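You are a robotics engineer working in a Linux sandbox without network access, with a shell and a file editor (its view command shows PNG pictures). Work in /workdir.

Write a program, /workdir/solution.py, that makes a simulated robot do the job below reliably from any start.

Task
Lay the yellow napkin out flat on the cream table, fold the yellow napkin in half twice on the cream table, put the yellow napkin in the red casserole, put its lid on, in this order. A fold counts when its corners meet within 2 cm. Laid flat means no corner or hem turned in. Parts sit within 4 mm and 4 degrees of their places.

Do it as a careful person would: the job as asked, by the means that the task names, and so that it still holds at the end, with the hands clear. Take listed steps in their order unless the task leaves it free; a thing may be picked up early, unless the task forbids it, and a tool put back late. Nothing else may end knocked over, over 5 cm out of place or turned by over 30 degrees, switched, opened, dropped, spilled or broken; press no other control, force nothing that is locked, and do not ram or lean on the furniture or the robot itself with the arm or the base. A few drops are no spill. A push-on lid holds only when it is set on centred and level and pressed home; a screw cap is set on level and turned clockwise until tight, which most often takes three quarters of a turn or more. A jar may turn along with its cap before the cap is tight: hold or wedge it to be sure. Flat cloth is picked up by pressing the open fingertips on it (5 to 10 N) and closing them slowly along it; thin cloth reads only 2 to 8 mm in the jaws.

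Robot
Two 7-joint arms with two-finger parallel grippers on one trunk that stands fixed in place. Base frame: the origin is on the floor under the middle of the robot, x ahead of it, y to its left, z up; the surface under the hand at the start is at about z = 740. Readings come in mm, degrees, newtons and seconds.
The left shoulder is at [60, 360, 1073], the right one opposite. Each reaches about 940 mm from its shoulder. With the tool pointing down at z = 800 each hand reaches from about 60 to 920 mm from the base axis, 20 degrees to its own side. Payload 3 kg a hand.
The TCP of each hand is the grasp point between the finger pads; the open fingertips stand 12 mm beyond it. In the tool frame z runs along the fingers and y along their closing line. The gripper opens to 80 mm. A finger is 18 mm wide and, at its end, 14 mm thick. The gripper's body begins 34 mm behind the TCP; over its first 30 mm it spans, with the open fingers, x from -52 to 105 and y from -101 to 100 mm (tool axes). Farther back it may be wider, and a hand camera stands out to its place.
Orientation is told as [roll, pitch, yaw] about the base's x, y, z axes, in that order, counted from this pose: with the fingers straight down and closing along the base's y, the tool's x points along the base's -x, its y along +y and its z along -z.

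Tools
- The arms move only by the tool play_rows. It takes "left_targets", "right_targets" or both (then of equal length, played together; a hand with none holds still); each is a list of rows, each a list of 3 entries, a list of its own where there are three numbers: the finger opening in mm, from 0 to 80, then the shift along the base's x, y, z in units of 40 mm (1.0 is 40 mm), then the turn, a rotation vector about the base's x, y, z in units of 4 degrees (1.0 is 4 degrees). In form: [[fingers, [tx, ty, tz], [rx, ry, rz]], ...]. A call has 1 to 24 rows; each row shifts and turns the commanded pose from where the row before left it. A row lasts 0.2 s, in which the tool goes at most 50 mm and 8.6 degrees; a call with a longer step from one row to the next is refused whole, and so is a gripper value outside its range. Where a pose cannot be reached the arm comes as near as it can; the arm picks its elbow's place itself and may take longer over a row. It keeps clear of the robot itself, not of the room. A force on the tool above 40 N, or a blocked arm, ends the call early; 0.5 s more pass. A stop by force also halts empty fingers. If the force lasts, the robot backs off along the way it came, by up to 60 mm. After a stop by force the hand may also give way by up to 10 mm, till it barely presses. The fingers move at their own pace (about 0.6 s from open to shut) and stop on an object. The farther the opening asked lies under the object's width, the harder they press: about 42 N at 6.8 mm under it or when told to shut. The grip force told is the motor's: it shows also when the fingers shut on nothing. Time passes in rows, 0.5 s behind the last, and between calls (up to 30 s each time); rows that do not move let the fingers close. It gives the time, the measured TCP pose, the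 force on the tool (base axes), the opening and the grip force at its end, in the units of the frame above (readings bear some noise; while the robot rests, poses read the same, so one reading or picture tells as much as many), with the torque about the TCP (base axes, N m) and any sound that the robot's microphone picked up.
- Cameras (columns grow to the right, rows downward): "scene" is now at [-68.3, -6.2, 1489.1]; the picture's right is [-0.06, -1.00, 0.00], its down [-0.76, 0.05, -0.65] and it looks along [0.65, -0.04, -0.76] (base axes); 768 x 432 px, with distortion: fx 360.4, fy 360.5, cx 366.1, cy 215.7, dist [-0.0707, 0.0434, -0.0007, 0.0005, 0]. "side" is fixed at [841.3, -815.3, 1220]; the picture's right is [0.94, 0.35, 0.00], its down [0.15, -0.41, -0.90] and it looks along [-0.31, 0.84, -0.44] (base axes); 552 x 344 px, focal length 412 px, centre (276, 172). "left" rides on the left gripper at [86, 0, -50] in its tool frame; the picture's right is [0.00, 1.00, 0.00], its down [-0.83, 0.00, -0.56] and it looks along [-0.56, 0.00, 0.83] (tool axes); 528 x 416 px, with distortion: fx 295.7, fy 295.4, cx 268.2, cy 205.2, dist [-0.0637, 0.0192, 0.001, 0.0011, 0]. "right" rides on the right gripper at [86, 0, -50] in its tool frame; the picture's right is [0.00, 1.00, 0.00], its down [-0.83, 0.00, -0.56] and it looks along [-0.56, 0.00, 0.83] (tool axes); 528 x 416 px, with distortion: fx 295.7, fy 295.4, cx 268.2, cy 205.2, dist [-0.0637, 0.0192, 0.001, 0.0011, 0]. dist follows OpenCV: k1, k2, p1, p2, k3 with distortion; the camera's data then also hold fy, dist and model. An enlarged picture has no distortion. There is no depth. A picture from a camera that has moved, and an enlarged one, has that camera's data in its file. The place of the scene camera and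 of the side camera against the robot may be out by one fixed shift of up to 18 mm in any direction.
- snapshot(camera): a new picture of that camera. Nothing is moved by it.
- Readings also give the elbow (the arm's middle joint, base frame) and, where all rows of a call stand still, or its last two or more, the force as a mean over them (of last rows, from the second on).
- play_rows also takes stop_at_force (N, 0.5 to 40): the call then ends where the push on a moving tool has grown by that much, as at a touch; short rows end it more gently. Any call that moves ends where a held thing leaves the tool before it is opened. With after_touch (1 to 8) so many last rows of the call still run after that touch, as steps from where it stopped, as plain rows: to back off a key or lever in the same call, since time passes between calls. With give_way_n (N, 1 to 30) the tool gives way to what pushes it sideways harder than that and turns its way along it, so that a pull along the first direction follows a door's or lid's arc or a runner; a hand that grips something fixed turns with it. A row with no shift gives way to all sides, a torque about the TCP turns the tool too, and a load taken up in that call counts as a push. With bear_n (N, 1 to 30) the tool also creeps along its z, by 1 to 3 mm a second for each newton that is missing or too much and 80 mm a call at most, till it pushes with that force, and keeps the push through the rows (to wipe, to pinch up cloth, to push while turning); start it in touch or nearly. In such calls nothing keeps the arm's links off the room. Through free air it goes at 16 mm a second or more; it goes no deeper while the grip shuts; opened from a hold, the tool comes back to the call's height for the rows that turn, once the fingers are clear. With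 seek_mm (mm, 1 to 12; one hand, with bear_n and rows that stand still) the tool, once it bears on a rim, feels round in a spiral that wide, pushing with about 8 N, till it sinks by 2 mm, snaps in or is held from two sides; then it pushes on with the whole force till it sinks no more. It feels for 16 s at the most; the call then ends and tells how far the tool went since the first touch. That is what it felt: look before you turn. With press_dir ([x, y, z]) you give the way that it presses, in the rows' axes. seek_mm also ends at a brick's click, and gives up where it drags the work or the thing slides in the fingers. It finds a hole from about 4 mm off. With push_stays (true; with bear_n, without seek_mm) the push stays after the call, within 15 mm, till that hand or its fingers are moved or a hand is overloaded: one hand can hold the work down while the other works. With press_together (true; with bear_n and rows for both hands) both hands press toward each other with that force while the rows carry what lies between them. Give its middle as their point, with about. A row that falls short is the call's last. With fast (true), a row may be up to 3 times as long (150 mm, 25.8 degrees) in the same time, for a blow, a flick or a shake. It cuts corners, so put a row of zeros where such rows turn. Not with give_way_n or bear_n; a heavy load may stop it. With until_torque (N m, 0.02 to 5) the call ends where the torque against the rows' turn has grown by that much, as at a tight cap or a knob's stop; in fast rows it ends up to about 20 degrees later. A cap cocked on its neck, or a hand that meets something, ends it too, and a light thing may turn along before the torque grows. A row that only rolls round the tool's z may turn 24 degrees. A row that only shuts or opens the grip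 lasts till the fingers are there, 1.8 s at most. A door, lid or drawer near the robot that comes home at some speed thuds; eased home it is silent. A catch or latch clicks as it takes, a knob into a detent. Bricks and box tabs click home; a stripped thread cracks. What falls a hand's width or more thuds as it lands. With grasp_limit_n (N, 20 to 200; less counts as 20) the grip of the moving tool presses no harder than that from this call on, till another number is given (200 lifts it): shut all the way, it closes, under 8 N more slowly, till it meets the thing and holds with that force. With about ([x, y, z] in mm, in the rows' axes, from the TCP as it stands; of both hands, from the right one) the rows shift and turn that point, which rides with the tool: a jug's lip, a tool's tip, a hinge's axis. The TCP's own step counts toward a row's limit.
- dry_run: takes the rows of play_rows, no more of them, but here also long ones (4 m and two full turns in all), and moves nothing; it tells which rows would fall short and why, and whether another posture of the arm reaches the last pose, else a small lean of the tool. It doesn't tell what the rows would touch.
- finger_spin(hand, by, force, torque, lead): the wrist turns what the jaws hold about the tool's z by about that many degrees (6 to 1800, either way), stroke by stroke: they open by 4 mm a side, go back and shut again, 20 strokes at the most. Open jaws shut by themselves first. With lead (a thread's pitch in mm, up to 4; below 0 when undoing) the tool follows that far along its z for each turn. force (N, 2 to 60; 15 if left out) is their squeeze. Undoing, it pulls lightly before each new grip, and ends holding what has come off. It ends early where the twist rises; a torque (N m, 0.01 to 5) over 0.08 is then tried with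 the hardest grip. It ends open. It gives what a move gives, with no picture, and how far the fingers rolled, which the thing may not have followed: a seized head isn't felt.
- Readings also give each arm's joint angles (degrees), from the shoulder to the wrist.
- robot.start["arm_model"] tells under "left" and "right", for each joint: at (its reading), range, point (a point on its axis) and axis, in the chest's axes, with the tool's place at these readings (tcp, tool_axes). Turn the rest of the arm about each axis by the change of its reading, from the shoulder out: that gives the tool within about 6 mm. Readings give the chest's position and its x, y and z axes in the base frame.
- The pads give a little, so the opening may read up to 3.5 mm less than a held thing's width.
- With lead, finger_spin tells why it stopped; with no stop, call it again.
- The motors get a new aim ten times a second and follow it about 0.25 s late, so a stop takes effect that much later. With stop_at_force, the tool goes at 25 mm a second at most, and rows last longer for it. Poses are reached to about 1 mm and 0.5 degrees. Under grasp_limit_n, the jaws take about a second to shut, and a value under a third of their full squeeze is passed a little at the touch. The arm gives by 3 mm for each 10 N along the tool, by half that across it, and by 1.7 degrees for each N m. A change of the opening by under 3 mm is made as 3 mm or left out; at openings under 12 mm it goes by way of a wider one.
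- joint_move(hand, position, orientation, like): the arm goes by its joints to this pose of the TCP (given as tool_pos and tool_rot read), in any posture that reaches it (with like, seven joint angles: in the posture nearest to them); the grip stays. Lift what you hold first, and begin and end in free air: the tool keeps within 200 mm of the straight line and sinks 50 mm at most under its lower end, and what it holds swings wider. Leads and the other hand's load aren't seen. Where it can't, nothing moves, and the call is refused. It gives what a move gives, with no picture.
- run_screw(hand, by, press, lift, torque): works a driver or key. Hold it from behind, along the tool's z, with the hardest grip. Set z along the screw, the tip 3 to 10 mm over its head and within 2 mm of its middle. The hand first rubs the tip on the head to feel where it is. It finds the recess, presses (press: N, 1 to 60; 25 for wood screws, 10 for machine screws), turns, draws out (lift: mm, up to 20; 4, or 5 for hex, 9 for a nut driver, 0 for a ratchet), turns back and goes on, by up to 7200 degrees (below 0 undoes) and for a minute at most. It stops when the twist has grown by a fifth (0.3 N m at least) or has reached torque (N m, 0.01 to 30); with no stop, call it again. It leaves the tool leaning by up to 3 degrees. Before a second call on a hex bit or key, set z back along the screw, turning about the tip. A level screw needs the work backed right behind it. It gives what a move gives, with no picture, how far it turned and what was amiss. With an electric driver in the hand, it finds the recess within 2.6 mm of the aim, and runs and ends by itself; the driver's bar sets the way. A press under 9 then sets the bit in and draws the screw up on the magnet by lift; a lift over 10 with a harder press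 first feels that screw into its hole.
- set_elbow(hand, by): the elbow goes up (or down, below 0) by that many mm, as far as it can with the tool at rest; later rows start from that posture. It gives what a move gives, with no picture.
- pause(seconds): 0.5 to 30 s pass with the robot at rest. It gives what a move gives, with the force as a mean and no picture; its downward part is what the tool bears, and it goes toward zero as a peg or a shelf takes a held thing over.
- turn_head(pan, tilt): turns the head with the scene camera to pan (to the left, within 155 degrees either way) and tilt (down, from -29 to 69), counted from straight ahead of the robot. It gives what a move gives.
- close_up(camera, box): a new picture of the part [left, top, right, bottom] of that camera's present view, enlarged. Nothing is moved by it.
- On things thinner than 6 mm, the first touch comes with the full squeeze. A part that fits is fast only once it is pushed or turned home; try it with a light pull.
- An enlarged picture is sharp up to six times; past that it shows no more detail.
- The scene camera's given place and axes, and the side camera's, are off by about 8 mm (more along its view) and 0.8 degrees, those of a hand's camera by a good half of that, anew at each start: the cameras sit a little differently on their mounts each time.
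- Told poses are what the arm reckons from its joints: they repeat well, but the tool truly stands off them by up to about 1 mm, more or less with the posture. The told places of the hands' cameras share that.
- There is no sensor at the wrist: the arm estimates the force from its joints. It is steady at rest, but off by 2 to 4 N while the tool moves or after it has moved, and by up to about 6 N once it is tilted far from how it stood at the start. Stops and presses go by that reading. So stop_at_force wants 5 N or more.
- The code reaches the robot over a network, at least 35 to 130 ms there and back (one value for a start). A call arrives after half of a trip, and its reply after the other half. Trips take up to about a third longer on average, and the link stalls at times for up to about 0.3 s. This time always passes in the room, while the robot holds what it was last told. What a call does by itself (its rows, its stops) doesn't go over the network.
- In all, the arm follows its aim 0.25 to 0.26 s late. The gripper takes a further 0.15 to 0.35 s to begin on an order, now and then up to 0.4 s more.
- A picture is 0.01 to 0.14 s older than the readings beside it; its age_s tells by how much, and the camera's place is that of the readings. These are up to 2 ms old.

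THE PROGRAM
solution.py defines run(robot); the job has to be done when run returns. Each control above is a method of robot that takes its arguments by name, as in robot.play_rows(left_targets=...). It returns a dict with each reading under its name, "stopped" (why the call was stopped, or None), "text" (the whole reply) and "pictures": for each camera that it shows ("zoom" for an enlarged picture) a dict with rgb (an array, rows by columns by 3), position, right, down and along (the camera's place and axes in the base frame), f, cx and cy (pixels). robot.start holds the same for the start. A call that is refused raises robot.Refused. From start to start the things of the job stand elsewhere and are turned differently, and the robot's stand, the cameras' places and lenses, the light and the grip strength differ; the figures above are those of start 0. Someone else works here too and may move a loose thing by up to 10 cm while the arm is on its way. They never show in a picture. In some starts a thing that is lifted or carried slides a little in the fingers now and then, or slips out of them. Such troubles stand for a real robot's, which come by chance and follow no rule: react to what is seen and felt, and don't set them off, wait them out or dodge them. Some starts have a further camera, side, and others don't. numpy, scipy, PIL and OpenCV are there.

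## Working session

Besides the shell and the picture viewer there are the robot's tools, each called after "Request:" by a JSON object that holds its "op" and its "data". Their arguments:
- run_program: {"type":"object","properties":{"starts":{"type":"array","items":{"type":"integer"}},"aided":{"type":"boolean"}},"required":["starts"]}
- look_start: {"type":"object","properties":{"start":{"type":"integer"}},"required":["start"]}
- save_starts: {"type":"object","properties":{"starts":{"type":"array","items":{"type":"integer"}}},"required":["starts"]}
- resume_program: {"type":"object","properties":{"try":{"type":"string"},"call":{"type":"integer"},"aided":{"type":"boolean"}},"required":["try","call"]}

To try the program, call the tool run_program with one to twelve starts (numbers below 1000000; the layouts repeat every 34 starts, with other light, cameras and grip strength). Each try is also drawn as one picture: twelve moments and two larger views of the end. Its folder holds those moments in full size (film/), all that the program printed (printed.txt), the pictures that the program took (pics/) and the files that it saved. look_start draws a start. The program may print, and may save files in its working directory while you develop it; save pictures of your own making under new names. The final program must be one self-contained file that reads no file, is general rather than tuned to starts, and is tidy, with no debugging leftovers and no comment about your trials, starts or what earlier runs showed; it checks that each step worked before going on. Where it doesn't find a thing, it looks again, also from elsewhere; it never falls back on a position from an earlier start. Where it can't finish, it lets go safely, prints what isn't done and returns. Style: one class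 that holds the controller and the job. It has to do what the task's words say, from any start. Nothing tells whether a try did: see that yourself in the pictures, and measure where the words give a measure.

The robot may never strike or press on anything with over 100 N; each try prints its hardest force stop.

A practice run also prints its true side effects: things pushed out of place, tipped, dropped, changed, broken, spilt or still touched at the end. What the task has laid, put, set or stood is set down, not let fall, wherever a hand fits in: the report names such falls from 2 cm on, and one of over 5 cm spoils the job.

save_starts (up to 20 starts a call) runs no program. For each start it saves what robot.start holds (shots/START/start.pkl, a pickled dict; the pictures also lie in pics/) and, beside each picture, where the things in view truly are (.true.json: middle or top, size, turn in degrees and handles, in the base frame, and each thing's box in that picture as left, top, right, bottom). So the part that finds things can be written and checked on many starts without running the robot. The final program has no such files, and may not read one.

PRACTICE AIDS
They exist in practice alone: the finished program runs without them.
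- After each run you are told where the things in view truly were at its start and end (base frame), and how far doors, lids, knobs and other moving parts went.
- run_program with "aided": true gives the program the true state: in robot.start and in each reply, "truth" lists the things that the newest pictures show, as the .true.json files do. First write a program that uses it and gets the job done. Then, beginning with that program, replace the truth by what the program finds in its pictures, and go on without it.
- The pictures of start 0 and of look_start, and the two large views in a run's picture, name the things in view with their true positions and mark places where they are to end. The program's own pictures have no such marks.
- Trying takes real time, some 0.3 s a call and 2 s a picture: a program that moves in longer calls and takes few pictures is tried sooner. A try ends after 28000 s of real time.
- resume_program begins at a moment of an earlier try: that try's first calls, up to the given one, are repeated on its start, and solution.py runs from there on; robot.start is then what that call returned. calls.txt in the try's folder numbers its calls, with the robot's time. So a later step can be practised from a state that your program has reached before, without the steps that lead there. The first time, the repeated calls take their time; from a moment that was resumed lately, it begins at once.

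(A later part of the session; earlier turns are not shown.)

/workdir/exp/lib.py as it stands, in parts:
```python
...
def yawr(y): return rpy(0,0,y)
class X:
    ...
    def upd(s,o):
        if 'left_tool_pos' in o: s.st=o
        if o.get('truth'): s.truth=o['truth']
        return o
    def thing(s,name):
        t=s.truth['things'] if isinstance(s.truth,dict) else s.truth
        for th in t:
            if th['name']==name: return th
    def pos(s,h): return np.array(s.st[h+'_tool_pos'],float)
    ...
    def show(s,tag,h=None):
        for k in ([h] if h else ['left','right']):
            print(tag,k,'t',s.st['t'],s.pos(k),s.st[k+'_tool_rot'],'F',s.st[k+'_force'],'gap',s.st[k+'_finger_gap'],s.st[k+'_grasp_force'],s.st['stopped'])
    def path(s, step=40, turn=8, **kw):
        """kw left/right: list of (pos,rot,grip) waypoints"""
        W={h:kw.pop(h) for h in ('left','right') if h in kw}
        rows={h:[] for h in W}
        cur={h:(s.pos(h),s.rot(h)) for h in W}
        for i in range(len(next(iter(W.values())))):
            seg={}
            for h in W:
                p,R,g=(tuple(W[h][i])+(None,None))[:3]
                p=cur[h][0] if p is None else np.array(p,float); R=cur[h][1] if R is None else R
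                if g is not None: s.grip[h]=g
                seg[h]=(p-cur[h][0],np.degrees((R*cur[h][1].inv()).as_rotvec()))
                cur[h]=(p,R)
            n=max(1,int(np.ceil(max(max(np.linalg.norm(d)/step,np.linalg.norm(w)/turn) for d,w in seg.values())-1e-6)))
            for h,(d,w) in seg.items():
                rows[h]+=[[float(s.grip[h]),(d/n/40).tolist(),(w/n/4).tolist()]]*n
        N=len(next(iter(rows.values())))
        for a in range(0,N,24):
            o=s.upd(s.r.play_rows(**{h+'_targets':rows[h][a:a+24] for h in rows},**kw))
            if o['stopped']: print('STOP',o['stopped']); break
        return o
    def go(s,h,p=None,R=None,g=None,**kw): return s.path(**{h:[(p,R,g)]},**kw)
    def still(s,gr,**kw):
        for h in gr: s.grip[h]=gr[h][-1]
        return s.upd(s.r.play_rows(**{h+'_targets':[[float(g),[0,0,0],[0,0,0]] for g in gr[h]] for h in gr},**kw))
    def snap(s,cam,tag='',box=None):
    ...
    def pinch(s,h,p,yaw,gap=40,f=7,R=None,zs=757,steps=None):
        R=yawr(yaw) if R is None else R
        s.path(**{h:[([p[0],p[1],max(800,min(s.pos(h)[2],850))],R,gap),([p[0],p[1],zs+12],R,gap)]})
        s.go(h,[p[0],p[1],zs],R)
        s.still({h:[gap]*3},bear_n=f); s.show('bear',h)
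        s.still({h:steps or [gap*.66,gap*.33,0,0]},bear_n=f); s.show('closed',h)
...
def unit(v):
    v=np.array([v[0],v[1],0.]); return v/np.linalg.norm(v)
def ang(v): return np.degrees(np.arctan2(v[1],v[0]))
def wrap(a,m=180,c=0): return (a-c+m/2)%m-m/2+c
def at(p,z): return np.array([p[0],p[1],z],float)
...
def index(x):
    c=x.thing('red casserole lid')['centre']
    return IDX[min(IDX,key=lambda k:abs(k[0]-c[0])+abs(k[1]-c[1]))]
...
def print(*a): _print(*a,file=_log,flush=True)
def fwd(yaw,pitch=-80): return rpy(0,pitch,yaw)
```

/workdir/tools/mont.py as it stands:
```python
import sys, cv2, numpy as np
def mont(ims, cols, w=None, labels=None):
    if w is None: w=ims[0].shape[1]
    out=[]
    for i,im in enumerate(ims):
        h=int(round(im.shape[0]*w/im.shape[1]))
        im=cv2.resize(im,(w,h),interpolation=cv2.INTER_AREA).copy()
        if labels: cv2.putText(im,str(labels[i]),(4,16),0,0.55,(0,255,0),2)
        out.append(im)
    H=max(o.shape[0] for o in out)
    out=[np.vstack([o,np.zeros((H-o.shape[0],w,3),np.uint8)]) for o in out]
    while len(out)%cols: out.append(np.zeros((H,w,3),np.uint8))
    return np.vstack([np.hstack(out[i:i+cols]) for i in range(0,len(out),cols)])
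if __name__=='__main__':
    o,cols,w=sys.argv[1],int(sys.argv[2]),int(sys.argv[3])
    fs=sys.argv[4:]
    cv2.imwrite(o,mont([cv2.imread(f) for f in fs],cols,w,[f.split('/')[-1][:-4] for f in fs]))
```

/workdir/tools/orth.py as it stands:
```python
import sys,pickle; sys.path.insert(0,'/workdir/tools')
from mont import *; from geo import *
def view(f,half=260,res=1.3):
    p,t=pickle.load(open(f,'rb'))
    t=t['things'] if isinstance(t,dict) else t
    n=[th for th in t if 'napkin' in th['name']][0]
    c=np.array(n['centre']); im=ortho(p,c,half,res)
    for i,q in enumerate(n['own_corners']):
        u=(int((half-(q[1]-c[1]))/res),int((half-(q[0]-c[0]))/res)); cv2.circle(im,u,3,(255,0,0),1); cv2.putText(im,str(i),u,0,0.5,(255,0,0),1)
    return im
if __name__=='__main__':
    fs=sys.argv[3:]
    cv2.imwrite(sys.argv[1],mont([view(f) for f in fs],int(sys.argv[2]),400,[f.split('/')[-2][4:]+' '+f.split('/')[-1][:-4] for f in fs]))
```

Request:
{"op": "run_program", "data": {"starts": [0,1,3,4,5,16], "aided": true}}

```text
start 0: the program ran to its end; ended at 35 s after 24 calls; force stops 0; side effects: none; picture: runs/006_start0/film.png
truly, at the start (base frame, mm): yellow napkin middle [601.0, -295.0, 746.0], its own corners [[530.0, -298.0, 741.0], [427.0, -397.0, 742.0], [607.0, -229.0, 748.0], [794.0, -228.0, 749.0]], 53% lying open; cream table top [647.0, 345.0, 740.0], turned -90.0 degrees; hot box top [415.0, -20.0, 748.0], turned -90.0 degrees; red casserole lid middle [736.0, 67.0, 763.0], turned 24.0 degrees; red casserole middle [415.0, -20.0, 775.0], turned -90.0 degrees
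truly, at the end (base frame, mm): yellow napkin middle [422.0, 110.0, 777.0], its own corners [[333.0, 130.0, 745.0], [339.0, 175.0, 757.0], [475.0, 151.0, 741.0], [463.0, -33.0, 749.0]], 40% lying open; cream table top [647.0, 345.0, 740.0], turned -90.0 degrees; hot box top [402.0, -15.0, 748.0], turned -88.0 degrees; red casserole lid middle [736.0, 67.0, 763.0], turned 24.0 degrees; red casserole middle [402.0, -15.0, 775.0], turned -88.0 degrees

start 1: the program ran to its end; ended at 36 s after 24 calls; force stops 1, the hardest at 40 N; side effects: none; picture: runs/006_start1/film.png
truly, at the start (base frame, mm): yellow napkin middle [671.0, -247.0, 746.0], its own corners [[598.0, -236.0, 741.0], [480.0, -309.0, 743.0], [695.0, -187.0, 748.0], [873.0, -221.0, 750.0]], 53% lying open; cream table top [697.0, 395.0, 740.0], turned -90.0 degrees; hot box top [465.0, 30.0, 748.0], turned -90.0 degrees; red casserole lid middle [775.0, 61.0, 763.0], turned 111.0 degrees; red casserole middle [465.0, 30.0, 775.0], turned -90.0 degrees
truly, at the end (base frame, mm): yellow napkin middle [438.0, 139.0, 777.0], its own corners [[319.0, 152.0, 748.0], [390.0, 208.0, 758.0], [433.0, 129.0, 795.0], [494.0, 15.0, 749.0]], 27% lying open; cream table top [697.0, 395.0, 740.0], turned -90.0 degrees; hot box top [465.0, 30.0, 748.0], turned -90.0 degrees; red casserole lid middle [775.0, 61.0, 763.0], turned 111.0 degrees; red casserole middle [465.0, 30.0, 775.0], turned -90.0 degrees

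start 3: the program ran to its end; ended at 34 s after 23 calls; force stops 0; side effects: none; picture: runs/006_start3/film.png
truly, at the start (base frame, mm): yellow napkin middle [592.0, -320.0, 746.0], its own corners [[512.0, -321.0, 741.0], [416.0, -415.0, 743.0], [607.0, -256.0, 753.0], [785.0, -259.0, 754.0]], 53% lying open; cream table top [647.0, 295.0, 740.0], turned -90.0 degrees; hot box top [415.0, -70.0, 748.0], turned -90.0 degrees; red casserole lid middle [771.0, -47.0, 763.0], turned 113.0 degrees; red casserole middle [415.0, -70.0, 775.0], turned -90.0 degrees
truly, at the end (base frame, mm): yellow napkin middle [437.0, 71.0, 768.0], its own corners [[482.0, 64.0, 747.0], [339.0, 122.0, 752.0], [453.0, 145.0, 741.0], [494.0, -48.0, 759.0]], 43% lying open; cream table top [647.0, 295.0, 740.0], turned -90.0 degrees; hot box top [403.0, -66.0, 748.0], turned -88.0 degrees; red casserole lid middle [771.0, -47.0, 763.0], turned 113.0 degrees; red casserole middle [403.0, -66.0, 775.0], turned -88.0 degrees

start 4: the program ran to its end; ended at 36 s after 24 calls; force stops 0; side effects: none; picture: runs/006_start4/film.png
truly, at the start (base frame, mm): yellow napkin middle [685.0, -290.0, 745.0], its own corners [[603.0, -281.0, 741.0], [506.0, -381.0, 743.0], [699.0, -228.0, 743.0], [880.0, -236.0, 755.0]], 53% lying open; cream table top [647.0, 345.0, 740.0], turned -90.0 degrees; hot box top [415.0, -20.0, 748.0], turned -90.0 degrees; red casserole lid middle [742.0, 46.0, 763.0], turned -30.0 degrees; red casserole middle [415.0, -20.0, 775.0], turned -90.0 degrees
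truly, at the end (base frame, mm): yellow napkin middle [417.0, 111.0, 774.0], its own corners [[288.0, 99.0, 741.0], [345.0, 161.0, 749.0], [480.0, 173.0, 741.0], [465.0, -29.0, 749.0]], 40% lying open; cream table top [647.0, 345.0, 740.0], turned -90.0 degrees; hot box top [408.0, -21.0, 748.0], turned -88.0 degrees; red casserole lid middle [742.0, 46.0, 763.0], turned -30.0 degrees; red casserole middle [408.0, -21.0, 775.0], turned -88.0 degrees

start 5: the program ran to its end; ended at 36 s after 23 calls; force stops 0; side effects: none; picture: runs/006_start5/film.png
truly, at the start (base frame, mm): yellow napkin middle [658.0, -383.0, 745.0], its own corners [[579.0, -384.0, 741.0], [490.0, -491.0, 742.0], [665.0, -320.0, 743.0], [847.0, -307.0, 751.0]], 54% lying open; cream table top [648.0, 245.0, 740.0], turned -90.0 degrees; hot box top [415.0, -120.0, 748.0], turned -90.0 degrees; red casserole lid middle [789.0, -56.0, 763.0], turned 97.0 degrees; red casserole middle [415.0, -120.0, 775.0], turned -90.0 degrees
truly, at the end (base frame, mm): yellow napkin middle [430.0, 28.0, 771.0], its own corners [[365.0, 73.0, 808.0], [339.0, 66.0, 760.0], [434.0, 75.0, 741.0], [505.0, -96.0, 761.0]], 39% lying open; cream table top [648.0, 245.0, 740.0], turned -90.0 degrees; hot box top [404.0, -116.0, 748.0], turned -88.0 degrees; red casserole lid middle [789.0, -56.0, 763.0], turned 97.0 degrees; red casserole middle [404.0, -116.0, 775.0], turned -88.0 degrees

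start 16: the program ran to its end; ended at 38 s after 24 calls; force stops 0; side effects: none; picture: runs/006_start16/film.png
truly, at the start (base frame, mm): yellow napkin middle [662.0, -195.0, 746.0], its own corners [[587.0, -183.0, 741.0], [481.0, -279.0, 741.0], [665.0, -129.0, 746.0], [863.0, -152.0, 749.0]], 53% lying open; cream table top [647.0, 445.0, 740.0], turned -90.0 degrees; hot box top [415.0, 80.0, 748.0], turned -90.0 degrees; red casserole lid middle [738.0, 91.0, 763.0], turned -104.0 degrees; red casserole middle [415.0, 80.0, 775.0], turned -90.0 degrees
truly, at the end (base frame, mm): yellow napkin middle [454.0, 241.0, 762.0], its own corners [[406.0, 184.0, 749.0], [334.0, 242.0, 750.0], [447.0, 330.0, 741.0], [531.0, 118.0, 741.0]], 44% lying open; cream table top [647.0, 445.0, 740.0], turned -90.0 degrees; hot box top [403.0, 85.0, 748.0], turned -88.0 degrees; red casserole lid middle [738.0, 91.0, 763.0], turned -104.0 degrees; red casserole middle [403.0, 85.0, 775.0], turned -88.0 degrees
```

```bash
cd /workdir; cut -c1-170 runs/006_start0/log.txt; grep -h -E "grab|L |closed|STOP" runs/006_start{1,3,4}/log.txt | grep -v snap | cut -c1-170; python3 tools/mont.py view/m0.png 5 360 runs/006_start0/v*.png
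```

```text
bear right t 5.6 [ 457.8 -377.1  753.7] [-0.2, 0.1, -65.0] F [0.2, -0.4, 6.4] gap 35.6 0.0 None
closed right t 7.7 [ 457.9 -378.   753.5] [0.1, -0.1, -65.0] F [-3.2, -0.2, 21.0] gap 2.0 41.5 None
hang left t 11.5 [ 416.9  321.3 1003.7] [-0.2, -37.3, 0.2] F [-0.1, -1.8, 2.6] gap 79.9 0.0 None
hang right t 11.5 [ 519.4 -198.9 1147.8] [-0.5, 0.0, -65.1] F [0.5, 0.4, -0.8] gap 2.0 41.2 None
  snap 1 hang left [[468, -188, 907], [517, -213, 1120], [589, -206, 906], [536, -201, 771]] top 1150.0 open 0.16
  snap 2 hang scene [[468, -187, 907], [517, -213, 1120], [592, -210, 906], [531, -204, 770]] top 1150.0 open 0.16
L 377.8119373444941
  snap 3 pre left [[467, -195, 907], [518, -213, 1121], [594, -204, 907], [528, -194, 770]] top 1150.0 open 0.16
  snap 4 in left [[470, -188, 908], [517, -213, 1121], [592, -197, 908], [525, -200, 770]] top 1151.0 open 0.16
grab left t 18.5 [459.5  30.7 883.9] [-9.3, -62.2, -21.9] F [0.6, 0.0, 0.6] gap 0.0 32.0 None
grab right t 18.5 [ 519.8 -199.3 1147.9] [-0.4, 0.0, -65.1] F [0.8, 1.0, -0.3] gap 2.0 41.5 None
  snap 5 grab left [[470, -190, 908], [517, -213, 1121], [591, -199, 907], [525, -199, 770]] top 1151.0 open 0.16
diag left t 22.7 [ 479.5  198.  1080.7] [-0.1, -0.4, -90.3] F [1.3, -0.8, 0.1] gap 0.0 32.1 None
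diag right t 22.7 [ 479.5 -158.  1080.2] [0.1, -0.1, -0.2] F [1.0, -0.5, -0.1] gap 2.0 41.9 None
  snap 6 diag scene [[457, -196, 834], [492, -163, 1052], [534, -101, 836], [500, -119, 757]] top 1083.0 open 0.17
  snap 7 diag side [[461, -194, 835], [492, -163, 1052], [535, -101, 836], [500, -119, 757]] top 1083.0 open 0.17
down left t 29.1 [324.8 524.7 764.7] [0.0, -0.3, -90.3] F [1.3, -0.7, 2.1] gap 0.0 32.4 None
down right t 29.1 [326.8 170.8 773.4] [-1.8, -0.3, 0.3] F [3.9, -1.9, 17.1] gap 2.0 41.6 None
  snap 8 down scene [[336, 132, 751], [338, 156, 761], [475, 151, 741], [463, -33, 749]] top 836.0 open 0.38
  snap 9 laid left [[333, 130, 745], [339, 175, 757], [475, 151, 741], [463, -33, 749]] top 835.0 open 0.4
wall 139.53289914131165
closed right t 8.4 [ 515.  -295.8  753.6] [0.1, 0.0, -77.3] F [2.4, 2.5, 4.8] gap 2.1 21.8 None
L 378.85736102126873
grab left t 19.3 [444.5  62.8 893.8] [-9.5, -60.5, -19.6] F [0.1, 1.3, 3.3] gap 0.0 20.3 None
grab right t 19.3 [ 518.8 -199.9 1147.7] [0.0, 0.0, -77.3] F [1.5, 1.0, 2.3] gap 2.1 21.8 None
STOP stopped in row 1 (right hand): the force on the tool passed its limit at 40 N (the readings are from after the stop); the commanded pose is now the measured one
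closed right t 8.5 [ 447.1 -396.5  753.6] [-0.1, -0.1, -67.0] F [0.6, 0.9, 4.3] gap 2.2 19.1 None
L 378.5571159019468
grab left t 19.2 [441.6  24.7 883.6] [-9.2, -62.5, -22.4] F [-1.0, 0.9, 1.7] gap 0.0 17.2 None
grab right t 19.2 [ 520.  -199.3 1148.1] [-0.1, -0.1, -67.1] F [-0.4, 1.2, -1.5] gap 2.2 18.5 None
closed right t 8.4 [ 537.9 -362.7  753.7] [0.2, -0.1, -68.7] F [0.3, -0.5, 6.6] gap 2.2 18.7 None
L 376.1082291043364
grab left t 19.2 [459.8  30.7 872.1] [-8.8, -60.8, -21.6] F [2.6, 0.6, 3.3] gap 0.0 14.7 None
grab right t 19.2 [ 520.6 -213.4 1117.3] [0.2, 0.3, -68.7] F [0.0, -0.5, 1.0] gap 2.2 17.8 None
STOP stopped in row 2 (left hand): the arm was blocked (arm near the robot's body); the commanded pose is now the measured one
```

View /workdir/view/m0.png

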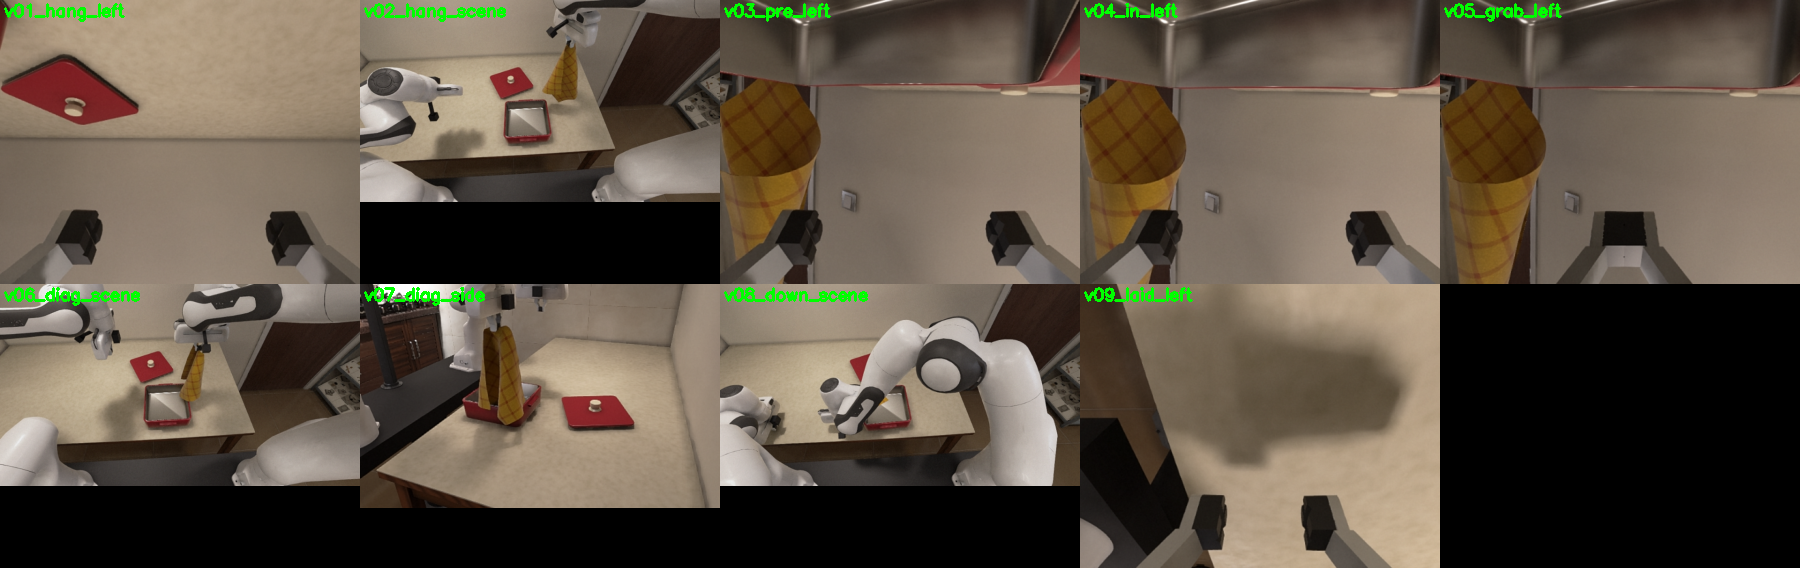

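```bash
cd /workdir; python3 - <<'E'
s=open('exp/lib.py').read()
s=s.replace("""            if o['stopped']: print('STOP',o['stopped']); break
""","""            if o['stopped']: print('STOP',o['stopped']); break
            extra=[l for l in o['text'].split('\\n') if not l.startswith(('t:','left_','right_','chest','head','left joints','right joints'))]
            if extra: print('NOTE',extra)
""")
open('exp/lib.py','w').write(s)
E
cat > exp/e5.py <<'E'
def run(robot):
    x=X(robot); t0=time.time()
    oc=x.oc(); k=index(x); C=np.array(x.thing('red casserole')['centre'])
    d=unit(oc[3]-oc[1]); e=np.array([-d[1],d[0],0]); h='right'
    p=oc[1]+d*36+e*5; yaw=ang(d)-90
    x.pinch(h,p,yaw,36,steps=[0,0,0])
    if k%2==0:
        x.path(right=[(at(p,800),None),([520,-250,1150],None),([520,-60,1310],yawr(0))],
           left=[(None,None),([540,300,1050],yawr(-90)),([540,160,980],fwd(-90))],step=35)
        x.show('hang'); x.upd(robot.pause(seconds=1)); x.snap('left','hang'); x.snap('scene','hang')
        tip=x.oc()[3]; H=x.pos('right'); L=np.linalg.norm(tip-H); print('L',L,x.st['left_joint angles'])
        R=fwd(-90); a=R.apply([0,0,-1]); g=tip+[0,0,22]+a*4
        x.go('left',g-a*80,R,80); x.snap('left','pre')
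        x.go('left',g,R,80,step=25); x.snap('left','in')
        x.still({'left':[0,0]}); x.show('grab'); x.snap('left','grab')
        D=L-22
        x.path(left=[([500,g[1]+150,1030],fwd(-90,-45)),([480,D/2+40,1100],yawr(-90))],right=[([500,-90,1220],None),([480,-D/2+40,1100],yawr(0))],step=30)
    else:
        S=np.array([360,C[1]+340,0]); u=unit([.35,-1])
        x.path(right=[(at(p,800),None),([520,-250,1150],None),([480,-100,1230],yawr(0)),(at(S,1230),None),(at(S,1135),None)],
           left=[(None,None),([450,600,1050],yawr(-45)),([380,C[1]+680,1000],yawr(-90)),(None,None),(None,None)],step=35)
        x.snap('left','hang'); L=np.linalg.norm(x.oc()[3]-x.pos('right')); print('L',L)
        x.path(right=[(at(S+u*70,1100),None),(at(S+u*310,960),None)],left=[(None,None),([360,C[1]+450,960],None)],step=25)
        x.snap('left','tail')
        oc=x.oc(); v=unit(oc[3]-x.pos('right')); p=oc[3]-v*36
        x.pinch('left',p,wrap(ang(v)+90),36,steps=[0,0,0]); x.snap('left','grab')
        D=L-45
        x.path(left=[(at(p,900),None),([480,D/2+40,1100],yawr(0))],right=[([470,C[1]-10,1050],None),([480,-D/2+40,1100],yawr(0))],step=30)
    x.show('diag'); x.snap('scene','diag'); x.snap('side','diag')
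    y0=C[1]+235; x0=C[0]-110
    P=[(x0,1100),(x0,975),(x0+50,940),(x0+190,790),(x0+230,762)]
    x.path(left=[([a,y0+D,b],None) for a,b in P],right=[([a,y0,b],None) for a,b in P],step=30)
    x.show('down')
    x.still({'left':[36]*2,'right':[36]*2})
    x.path(left=[(x.pos('left')+[0,0,100],None),([x0+70,y0+D/2,1100],yawr(0),80)],right=[(x.pos('right')+[0,0,100],None),([450,-200,1020],yawr(0),80)])
    x.snap('left','laid')
    print('wall',time.time()-t0)
E
cat exp/lib.py exp/e5.py > solution.py
```

```text
(no output)
```

Request:
{"op": "run_program", "data": {"starts": [0,1,3,4,5,16], "aided": true}}

```text
start 0: the program ran to its end; ended at 36 s after 22 calls; force stops 0; side effects: none; picture: runs/007_start0/film.png
truly, at the start (base frame, mm): yellow napkin middle [601.0, -295.0, 746.0], its own corners [[530.0, -298.0, 741.0], [427.0, -397.0, 742.0], [607.0, -229.0, 748.0], [794.0, -228.0, 749.0]], 53% lying open; cream table top [647.0, 345.0, 740.0], turned -90.0 degrees; hot box top [415.0, -20.0, 748.0], turned -90.0 degrees; red casserole lid middle [736.0, 67.0, 763.0], turned 24.0 degrees; red casserole middle [415.0, -20.0, 775.0], turned -90.0 degrees
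truly, at the end (base frame, mm): yellow napkin middle [499.0, 372.0, 745.0], its own corners [[354.0, 383.0, 743.0], [552.0, 194.0, 741.0], [401.0, 356.0, 741.0], [545.0, 572.0, 752.0]], 53% lying open; cream table top [647.0, 345.0, 740.0], turned -90.0 degrees; hot box top [415.0, -20.0, 748.0], turned -90.0 degrees; red casserole lid middle [736.0, 67.0, 763.0], turned 24.0 degrees; red casserole middle [415.0, -20.0, 775.0], turned -90.0 degrees

start 1: the program ran to its end; ended at 52 s after 22 calls; force stops 0; side effects: none; picture: runs/007_start1/film.png
truly, at the start (base frame, mm): yellow napkin middle [671.0, -247.0, 746.0], its own corners [[598.0, -236.0, 741.0], [480.0, -309.0, 743.0], [695.0, -187.0, 748.0], [873.0, -221.0, 750.0]], 53% lying open; cream table top [697.0, 395.0, 740.0], turned -90.0 degrees; hot box top [465.0, 30.0, 748.0], turned -90.0 degrees; red casserole lid middle [775.0, 61.0, 763.0], turned 111.0 degrees; red casserole middle [465.0, 30.0, 775.0], turned -90.0 degrees
truly, at the end (base frame, mm): yellow napkin middle [436.0, 266.0, 750.0], its own corners [[332.0, 274.0, 743.0], [573.0, 243.0, 744.0], [383.0, 314.0, 741.0], [322.0, 158.0, 741.0]], 39% lying open; cream table top [697.0, 395.0, 740.0], turned -90.0 degrees; hot box top [465.0, 30.0, 748.0], turned -90.0 degrees; red casserole lid middle [775.0, 61.0, 763.0], turned 111.0 degrees; red casserole middle [465.0, 30.0, 775.0], turned -90.0 degrees

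start 3: the program ran to its end; ended at 43 s after 22 calls; force stops 0; side effects: none; picture: runs/007_start3/film.png
truly, at the start (base frame, mm): yellow napkin middle [592.0, -320.0, 746.0], its own corners [[512.0, -321.0, 741.0], [416.0, -415.0, 743.0], [607.0, -256.0, 753.0], [785.0, -259.0, 754.0]], 53% lying open; cream table top [647.0, 295.0, 740.0], turned -90.0 degrees; hot box top [415.0, -70.0, 748.0], turned -90.0 degrees; red casserole lid middle [771.0, -47.0, 763.0], turned 113.0 degrees; red casserole middle [415.0, -70.0, 775.0], turned -90.0 degrees
truly, at the end (base frame, mm): yellow napkin middle [409.0, 175.0, 755.0], its own corners [[350.0, 90.0, 741.0], [546.0, 145.0, 741.0], [460.0, 134.0, 741.0], [297.0, 160.0, 741.0]], 32% lying open; cream table top [647.0, 295.0, 740.0], turned -90.0 degrees; hot box top [415.0, -70.0, 748.0], turned -90.0 degrees; red casserole lid middle [771.0, -47.0, 763.0], turned 113.0 degrees; red casserole middle [415.0, -70.0, 775.0], turned -90.0 degrees

start 4: the program ran to its end; ended at 40 s after 22 calls; force stops 0; side effects: none; picture: runs/007_start4/film.png
truly, at the start (base frame, mm): yellow napkin middle [685.0, -290.0, 745.0], its own corners [[603.0, -281.0, 741.0], [506.0, -381.0, 743.0], [699.0, -228.0, 743.0], [880.0, -236.0, 755.0]], 53% lying open; cream table top [647.0, 345.0, 740.0], turned -90.0 degrees; hot box top [415.0, -20.0, 748.0], turned -90.0 degrees; red casserole lid middle [742.0, 46.0, 763.0], turned -30.0 degrees; red casserole middle [415.0, -20.0, 775.0], turned -90.0 degrees
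truly, at the end (base frame, mm): yellow napkin middle [501.0, 370.0, 746.0], its own corners [[359.0, 388.0, 741.0], [548.0, 191.0, 741.0], [400.0, 354.0, 741.0], [542.0, 570.0, 755.0]], 52% lying open; cream table top [647.0, 345.0, 740.0], turned -90.0 degrees; hot box top [415.0, -20.0, 748.0], turned -90.0 degrees; red casserole lid middle [742.0, 46.0, 763.0], turned -30.0 degrees; red casserole middle [415.0, -20.0, 775.0], turned -90.0 degrees

start 5: the program ran to its end; ended at 45 s after 22 calls; force stops 0; side effects: none; picture: runs/007_start5/film.png
truly, at the start (base frame, mm): yellow napkin middle [658.0, -383.0, 745.0], its own corners [[579.0, -384.0, 741.0], [490.0, -491.0, 742.0], [665.0, -320.0, 743.0], [847.0, -307.0, 751.0]], 54% lying open; cream table top [648.0, 245.0, 740.0], turned -90.0 degrees; hot box top [415.0, -120.0, 748.0], turned -90.0 degrees; red casserole lid middle [789.0, -56.0, 763.0], turned 97.0 degrees; red casserole middle [415.0, -120.0, 775.0], turned -90.0 degrees
truly, at the end (base frame, mm): yellow napkin middle [502.0, 273.0, 744.0], its own corners [[337.0, 266.0, 741.0], [542.0, 86.0, 741.0], [441.0, 272.0, 741.0], [525.0, 473.0, 741.0]], 64% lying open; cream table top [648.0, 245.0, 740.0], turned -90.0 degrees; hot box top [415.0, -120.0, 748.0], turned -90.0 degrees; red casserole lid middle [789.0, -56.0, 763.0], turned 97.0 degrees; red casserole middle [415.0, -120.0, 775.0], turned -90.0 degrees

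start 16: the program ran to its end; ended at 38 s after 22 calls; force stops 0; side effects: none; picture: runs/007_start16/film.png
truly, at the start (base frame, mm): yellow napkin middle [662.0, -195.0, 746.0], its own corners [[587.0, -183.0, 741.0], [481.0, -279.0, 741.0], [665.0, -129.0, 746.0], [863.0, -152.0, 749.0]], 53% lying open; cream table top [647.0, 445.0, 740.0], turned -90.0 degrees; hot box top [415.0, 80.0, 748.0], turned -90.0 degrees; red casserole lid middle [738.0, 91.0, 763.0], turned -104.0 degrees; red casserole middle [415.0, 80.0, 775.0], turned -90.0 degrees
truly, at the end (base frame, mm): yellow napkin middle [487.0, 492.0, 747.0], its own corners [[339.0, 516.0, 743.0], [505.0, 309.0, 741.0], [400.0, 470.0, 741.0], [522.0, 678.0, 741.0]], 53% lying open; cream table top [647.0, 445.0, 740.0], turned -90.0 degrees; hot box top [415.0, 80.0, 748.0], turned -90.0 degrees; red casserole lid middle [738.0, 91.0, 763.0], turned -104.0 degrees; red casserole middle [415.0, 80.0, 775.0], turned -90.0 degrees
```

```bash
cd /workdir; grep -h -E "grab|L |closed|STOP|NOTE|down" runs/007_start{1,3,16}/log.txt | grep -v snap | cut -c1-260; python3 tools/mont.py view/m1.png 4 400 runs/007_start0/v0[1-7]*.png runs/007_start5/v02*png; python3 tools/orth.py view/m0.png 4 runs/007_start{0,4,16,5}/v*laid*.pkl; python3 -c "
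import cv2,numpy as np
cv2.imwrite('view/m0.png',np.vstack([cv2.imread('view/m1.png'),cv2.imread('view/m0.png')]))"
```

```text
closed right t 11.0 [ 514.8 -296.8  753.6] [0.1, 0.0, -77.5] F [0.4, 0.2, 7.0] gap 2.3 5.3 None
NOTE ['right hand out of reach, approached as far as the arm can: row 11 (row 11: the arm is stretched; short by 32.0 mm and 0.0 degrees)']
L 377.0153843014898
closed left t 35.6 [390.4 280.1 754. ] [-0.4, 0.0, 19.0] F [-0.1, 0.8, 7.3] gap 0.0 9.5 None
NOTE ['right hand out of reach, approached as far as the arm can: row 7 (row 7: the arm is stretched; short by 25.0 mm and 0.0 degrees)']
down left t 46.5 [585.2 597.1 761.5] [0.2, -0.2, 0.2] F [-0.6, -1.3, 1.3] gap 0.0 9.2 None
down right t 46.5 [564.7 263.2 776. ] [-0.2, -0.4, -0.2] F [0.1, 0.4, -0.2] gap 2.3 5.4 None
closed right t 7.5 [ 447.1 -396.   753.8] [-0.1, -0.1, -67.2] F [-0.5, 1.1, 0.1] gap 2.2 15.5 None
L 377.2983302374926
closed left t 27.9 [421.9 181.3 753.7] [-0.1, 0.2, 10.9] F [-1.6, 0.2, 3.8] gap 0.0 15.2 None
down left t 38.0 [534.6 497.2 761. ] [0.0, 0.2, 0.1] F [-1.4, 1.7, -0.2] gap 0.0 15.5 None
down right t 38.0 [534.8 165.1 762.3] [0.0, 0.0, -0.1] F [1.1, 0.7, -0.8] gap 2.2 15.7 None
closed right t 7.3 [ 513.7 -262.9  753.7] [0.2, 0.0, -71.7] F [-1.5, 0.3, 5.4] gap 1.9 37.5 None
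L 376.68989898854477 [12.5, 13.0, -11.7, 133.7, 86.9, 83.1, -146.2]
grab left t 19.7 [509.4 -52.4 952.1] [0.1, -79.9, -90.3] F [-1.2, -1.7, 0.7] gap 1.9 38.3 None
grab right t 19.7 [ 518.4  -60.4 1307.4] [-0.1, -0.1, 0.0] F [-0.3, 1.3, -0.2] gap 1.9 38.0 None
NOTE ['right hand out of reach, approached as far as the arm can: row 9 (row 9: the arm is stretched; short by 25.0 mm and 0.0 degrees)']
down left t 31.1 [515.4 669.6 775.9] [0.2, -0.2, -89.9] F [0.8, 0.2, 0.2] gap 1.9 38.2 None
down right t 31.1 [495.2 314.7 788.8] [-0.1, 0.0, 0.2] F [-0.2, 2.4, -0.1] gap 1.9 38.1 None
```

View /workdir/view/m0.png

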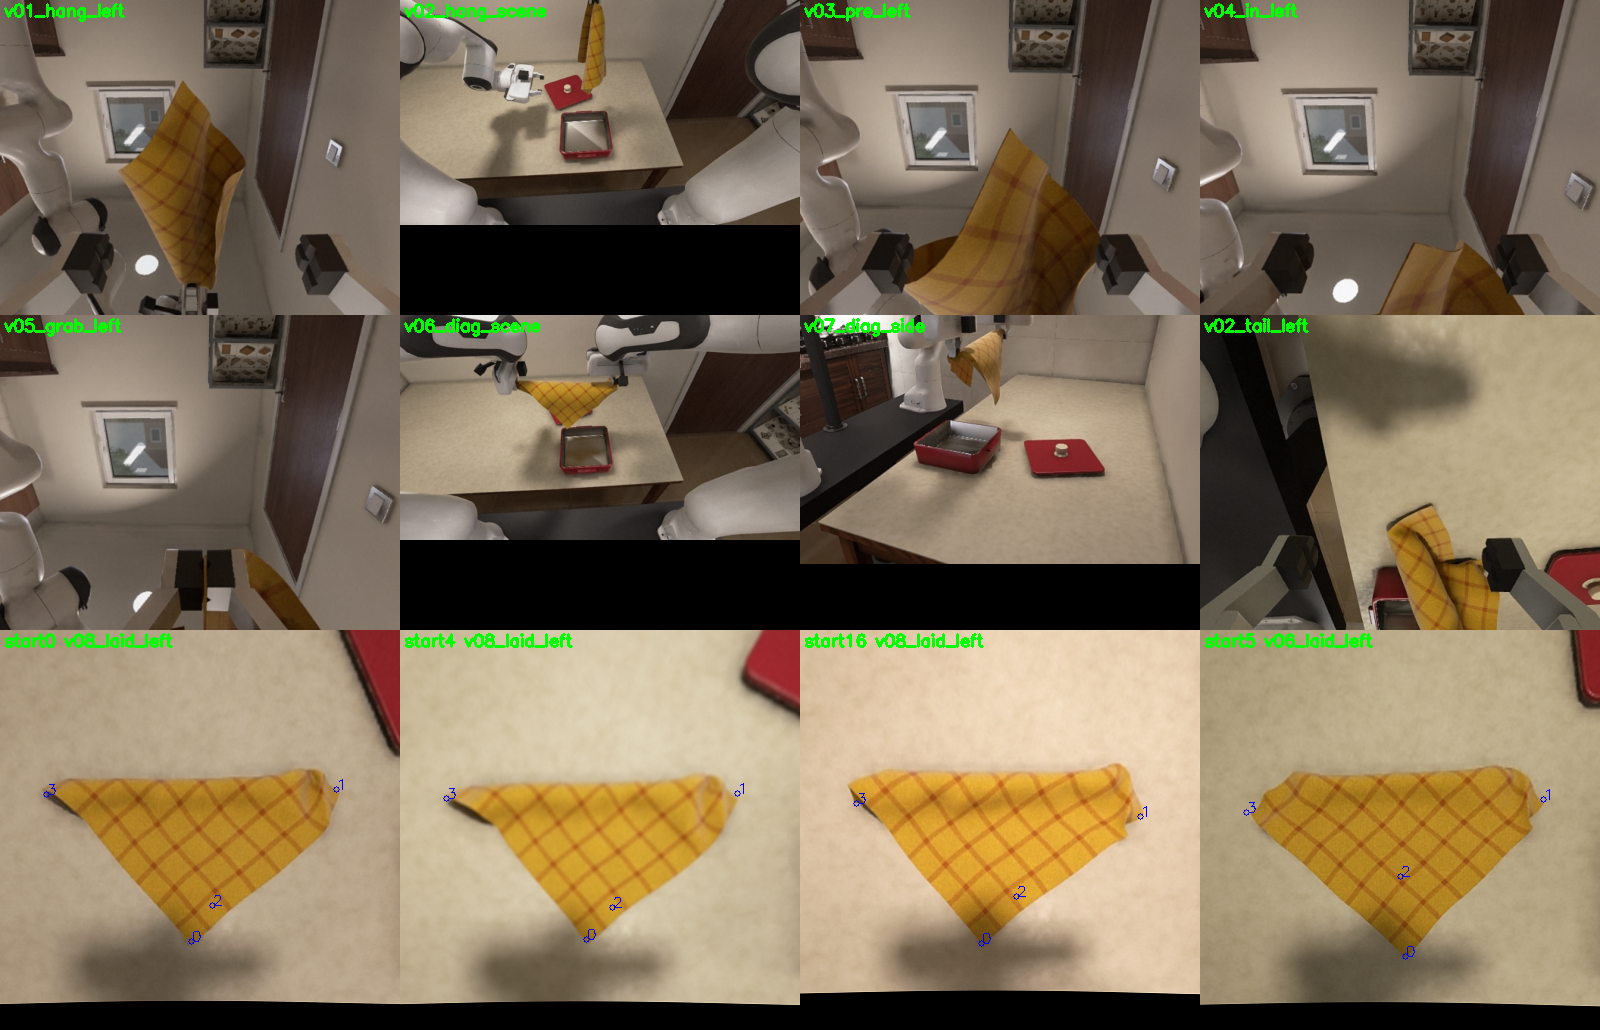

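```bash
cd /workdir; cat >> exp/lib.py <<'E'
SH={'left':np.array([60,360,1073.]),'right':np.array([60,-360,1073.])}
def wd(h,p,R):
    z=R.apply([0,0,-1]); v=SH[h]-(np.array(p,float)-207*z); a=v@z
    return np.hypot(np.linalg.norm(v-a*z)-88,a)
def lean(h,p,R,axis=None):
    o=unit(np.array(p,float)-SH[h]); ax=np.array([o[1],-o[0],0])
    if axis is not None: ax=axis*np.sign(axis@ax)
    for t in range(0,46):
        Q=Rot.from_rotvec(np.radians(t)*ax)*R
        if wd(h,p,Q)<706: break
    return Q
def W(h,p,R,g=None): return (p,lean(h,p,R),g)
def triangle(x,C):
    oc=x.oc(); d=unit(oc[3]-oc[1]); e=np.array([-d[1],d[0],0]); h='right'
    p=oc[1]+d*33+e*4; yaw=ang(d)-90
    x.pinch(h,p,yaw,36,steps=[0,0,0])
    x.path(right=[(at(p,800),None),([520,-250,1150],None),([520,-60,1310],yawr(0))],
       left=[(None,None),([540,300,1050],yawr(-90)),([540,160,980],fwd(-90))],step=40)
    x.upd(x.r.pause(seconds=0.5)); x.snap('left','hang')
    tip=x.oc()[3]; H=x.pos('right'); L=np.linalg.norm(tip-H); print('L',L)
    R=fwd(-90); a=R.apply([0,0,-1]); g=tip+[0,0,22]+a*4
    x.path(left=[(g-a*80,R,80),(g,R,80)],step=30)
    x.still({'left':[0,0]}); x.show('grab')
    D=L-22; y0=C[1]+235; x0=C[0]-80
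    P=[(x0+240,1060),(x0+240,975),(x0+190,940),(x0+50,790),(x0,764)]
    x.path(left=[([500,g[1]+150,1030],fwd(-90,-45)),([480,D/2+40,1100],yawr(-90))]+[([a,y0+D,b],None) for a,b in P],
           right=[([500,-90,1220],None),([480,-D/2+40,1100],yawr(0))]+[W('right',[a,y0,b],yawr(0)) for a,b in P],step=35)
    x.show('down')
    x.still({'left':[36]*2})
    x.path(left=[(x.pos('left')+[0,0,100],None),([x0+30,y0+D/2+60,1000],yawr(0),80)])
    x.snap('left','tri')
E
cat > exp/e6.py <<'E'
def run(robot):
    x=X(robot); t0=time.time()
    k=index(x); C=np.array(x.thing('red casserole')['centre'])
    triangle(x,C)
    oc=x.oc(); i=0 if oc[0][0]>oc[2][0] else 2; print('apex',i)
    v=unit(oc[i]-(oc[1]+oc[3])/2); p=oc[i]-v*[33,28,24][k%3]
    x.pinch('left',p,ang(v)-90,36,steps=[0,0,0]); x.snap('left','apex')
    D=[240,235,245][k%3]; y0=C[1]+215; x1=C[0]+145
    P=[(x1-300,1080),(x1-290,1020),(x1-240,985),(x1-50,800),(x1,762)]
    Rr=yawr(45); Rl=yawr(-45)
    x.path(left=[(at(p,850),None)]+[([a,y0+D,b],Rl) for a,b in P],right=[(x.pos('right')+[0,0,90],None)]+[W('right',[a,y0,b],Rr) for a,b in P],step=30)
    x.show('down'); x.snap('left','down')
    x.still({'left':[36]*2,'right':[36]*2})
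    x.path(left=[(x.pos('left')+[0,0,100],None),([x1-170,y0+D/2,1120],yawr(0),80)],right=[(x.pos('right')+[0,-20,100],None),([450,-150,1020],yawr(0),80)])
    x.snap('left','laid')
    print('wall',time.time()-t0)
E
cat exp/lib.py exp/e6.py > solution.py
```

```text
(no output)
```

Request:
{"op": "run_program", "data": {"starts": [0,1,3,4,5,17], "aided": true}}

```text
start 0: the program ran to its end; ended at 51 s after 25 calls; force stops 0; side effects: none; picture: runs/008_start0/film.png
truly, at the start (base frame, mm): yellow napkin middle [601.0, -295.0, 746.0], its own corners [[530.0, -298.0, 741.0], [427.0, -397.0, 742.0], [607.0, -229.0, 748.0], [794.0, -228.0, 749.0]], 53% lying open; cream table top [647.0, 345.0, 740.0], turned -90.0 degrees; hot box top [415.0, -20.0, 748.0], turned -90.0 degrees; red casserole lid middle [736.0, 67.0, 763.0], turned 24.0 degrees; red casserole middle [415.0, -20.0, 775.0], turned -90.0 degrees
truly, at the end (base frame, mm): yellow napkin middle [401.0, 210.0, 747.0], its own corners [[423.0, 153.0, 742.0], [594.0, 186.0, 741.0], [419.0, 246.0, 741.0], [228.0, 208.0, 690.0]], 66% lying open; cream table top [647.0, 345.0, 740.0], turned -90.0 degrees; hot box top [415.0, -20.0, 748.0], turned -90.0 degrees; red casserole lid middle [736.0, 67.0, 763.0], turned 24.0 degrees; red casserole middle [415.0, -20.0, 775.0], turned -90.0 degrees

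start 1: the program ran to its end; ended at 59 s after 25 calls; force stops 0; side effects: none; picture: runs/008_start1/film.png
truly, at the start (base frame, mm): yellow napkin middle [671.0, -247.0, 746.0], its own corners [[598.0, -236.0, 741.0], [480.0, -309.0, 743.0], [695.0, -187.0, 748.0], [873.0, -221.0, 750.0]], 53% lying open; cream table top [697.0, 395.0, 740.0], turned -90.0 degrees; hot box top [465.0, 30.0, 748.0], turned -90.0 degrees; red casserole lid middle [775.0, 61.0, 763.0], turned 111.0 degrees; red casserole middle [465.0, 30.0, 775.0], turned -90.0 degrees
truly, at the end (base frame, mm): yellow napkin middle [503.0, 358.0, 745.0], its own corners [[642.0, 485.0, 741.0], [634.0, 271.0, 741.0], [399.0, 210.0, 741.0], [353.0, 499.0, 743.0]], 81% lying open; cream table top [697.0, 395.0, 740.0], turned -90.0 degrees; hot box top [465.0, 30.0, 748.0], turned -90.0 degrees; red casserole lid middle [775.0, 61.0, 763.0], turned 111.0 degrees; red casserole middle [465.0, 30.0, 775.0], turned -90.0 degrees

start 3: the program ran to its end; ended at 57 s after 25 calls; force stops 0; side effects: none; picture: runs/008_start3/film.png
truly, at the start (base frame, mm): yellow napkin middle [592.0, -320.0, 746.0], its own corners [[512.0, -321.0, 741.0], [416.0, -415.0, 743.0], [607.0, -256.0, 753.0], [785.0, -259.0, 754.0]], 53% lying open; cream table top [647.0, 295.0, 740.0], turned -90.0 degrees; hot box top [415.0, -70.0, 748.0], turned -90.0 degrees; red casserole lid middle [771.0, -47.0, 763.0], turned 113.0 degrees; red casserole middle [415.0, -70.0, 775.0], turned -90.0 degrees
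truly, at the end (base frame, mm): yellow napkin middle [417.0, 154.0, 753.0], its own corners [[374.0, 123.0, 746.0], [587.0, 142.0, 741.0], [441.0, 221.0, 745.0], [305.0, 227.0, 741.0]], 38% lying open; cream table top [647.0, 295.0, 740.0], turned -90.0 degrees; hot box top [415.0, -70.0, 748.0], turned -90.0 degrees; red casserole lid middle [771.0, -47.0, 763.0], turned 113.0 degrees; red casserole middle [415.0, -70.0, 775.0], turned -90.0 degrees

start 4: the program ran to its end; ended at 46 s after 24 calls; force stops 0; side effects: none; picture: runs/008_start4/film.png
truly, at the start (base frame, mm): yellow napkin middle [685.0, -290.0, 745.0], its own corners [[603.0, -281.0, 741.0], [506.0, -381.0, 743.0], [699.0, -228.0, 743.0], [880.0, -236.0, 755.0]], 53% lying open; cream table top [647.0, 345.0, 740.0], turned -90.0 degrees; hot box top [415.0, -20.0, 748.0], turned -90.0 degrees; red casserole lid middle [742.0, 46.0, 763.0], turned -30.0 degrees; red casserole middle [415.0, -20.0, 775.0], turned -90.0 degrees
truly, at the end (base frame, mm): yellow napkin middle [357.0, 363.0, 745.0], its own corners [[400.0, 401.0, 741.0], [342.0, 205.0, 741.0], [522.0, 362.0, 741.0], [317.0, 563.0, 741.0]], 69% lying open; cream table top [647.0, 345.0, 740.0], turned -90.0 degrees; hot box top [415.0, -20.0, 748.0], turned -90.0 degrees; red casserole lid middle [742.0, 46.0, 763.0], turned -30.0 degrees; red casserole middle [415.0, -20.0, 775.0], turned -90.0 degrees

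start 5: the program ran to its end; ended at 51 s after 25 calls; force stops 0; side effects: none; picture: runs/008_start5/film.png
truly, at the start (base frame, mm): yellow napkin middle [658.0, -383.0, 745.0], its own corners [[579.0, -384.0, 741.0], [490.0, -491.0, 742.0], [665.0, -320.0, 743.0], [847.0, -307.0, 751.0]], 54% lying open; cream table top [648.0, 245.0, 740.0], turned -90.0 degrees; hot box top [415.0, -120.0, 748.0], turned -90.0 degrees; red casserole lid middle [789.0, -56.0, 763.0], turned 97.0 degrees; red casserole middle [415.0, -120.0, 775.0], turned -90.0 degrees
truly, at the end (base frame, mm): yellow napkin middle [418.0, 123.0, 754.0], its own corners [[391.0, 35.0, 741.0], [584.0, 89.0, 741.0], [433.0, 168.0, 741.0], [330.0, 155.0, 741.0]], 36% lying open; cream table top [648.0, 245.0, 740.0], turned -90.0 degrees; hot box top [415.0, -120.0, 748.0], turned -90.0 degrees; red casserole lid middle [789.0, -56.0, 763.0], turned 97.0 degrees; red casserole middle [415.0, -120.0, 775.0], turned -90.0 degrees

start 17: the program ran to its end; ended at 57 s after 25 calls; force stops 1, the hardest at 40 N; side effects: none; picture: runs/008_start17/film.png
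truly, at the start (base frame, mm): yellow napkin middle [605.0, -285.0, 746.0], its own corners [[531.0, -287.0, 741.0], [427.0, -379.0, 742.0], [619.0, -223.0, 742.0], [798.0, -218.0, 749.0]], 54% lying open; cream table top [647.0, 345.0, 740.0], turned -90.0 degrees; hot box top [415.0, -20.0, 748.0], turned -90.0 degrees; red casserole lid middle [733.0, 17.0, 763.0], turned -101.0 degrees; red casserole middle [415.0, -20.0, 775.0], turned -90.0 degrees
truly, at the end (base frame, mm): yellow napkin middle [429.0, 216.0, 750.0], its own corners [[358.0, 91.0, 741.0], [593.0, 179.0, 741.0], [453.0, 302.0, 741.0], [318.0, 275.0, 741.0]], 48% lying open; cream table top [647.0, 345.0, 740.0], turned -90.0 degrees; hot box top [415.0, -20.0, 748.0], turned -90.0 degrees; red casserole lid middle [733.0, 17.0, 763.0], turned -101.0 degrees; red casserole middle [415.0, -20.0, 775.0], turned -90.0 degrees
```

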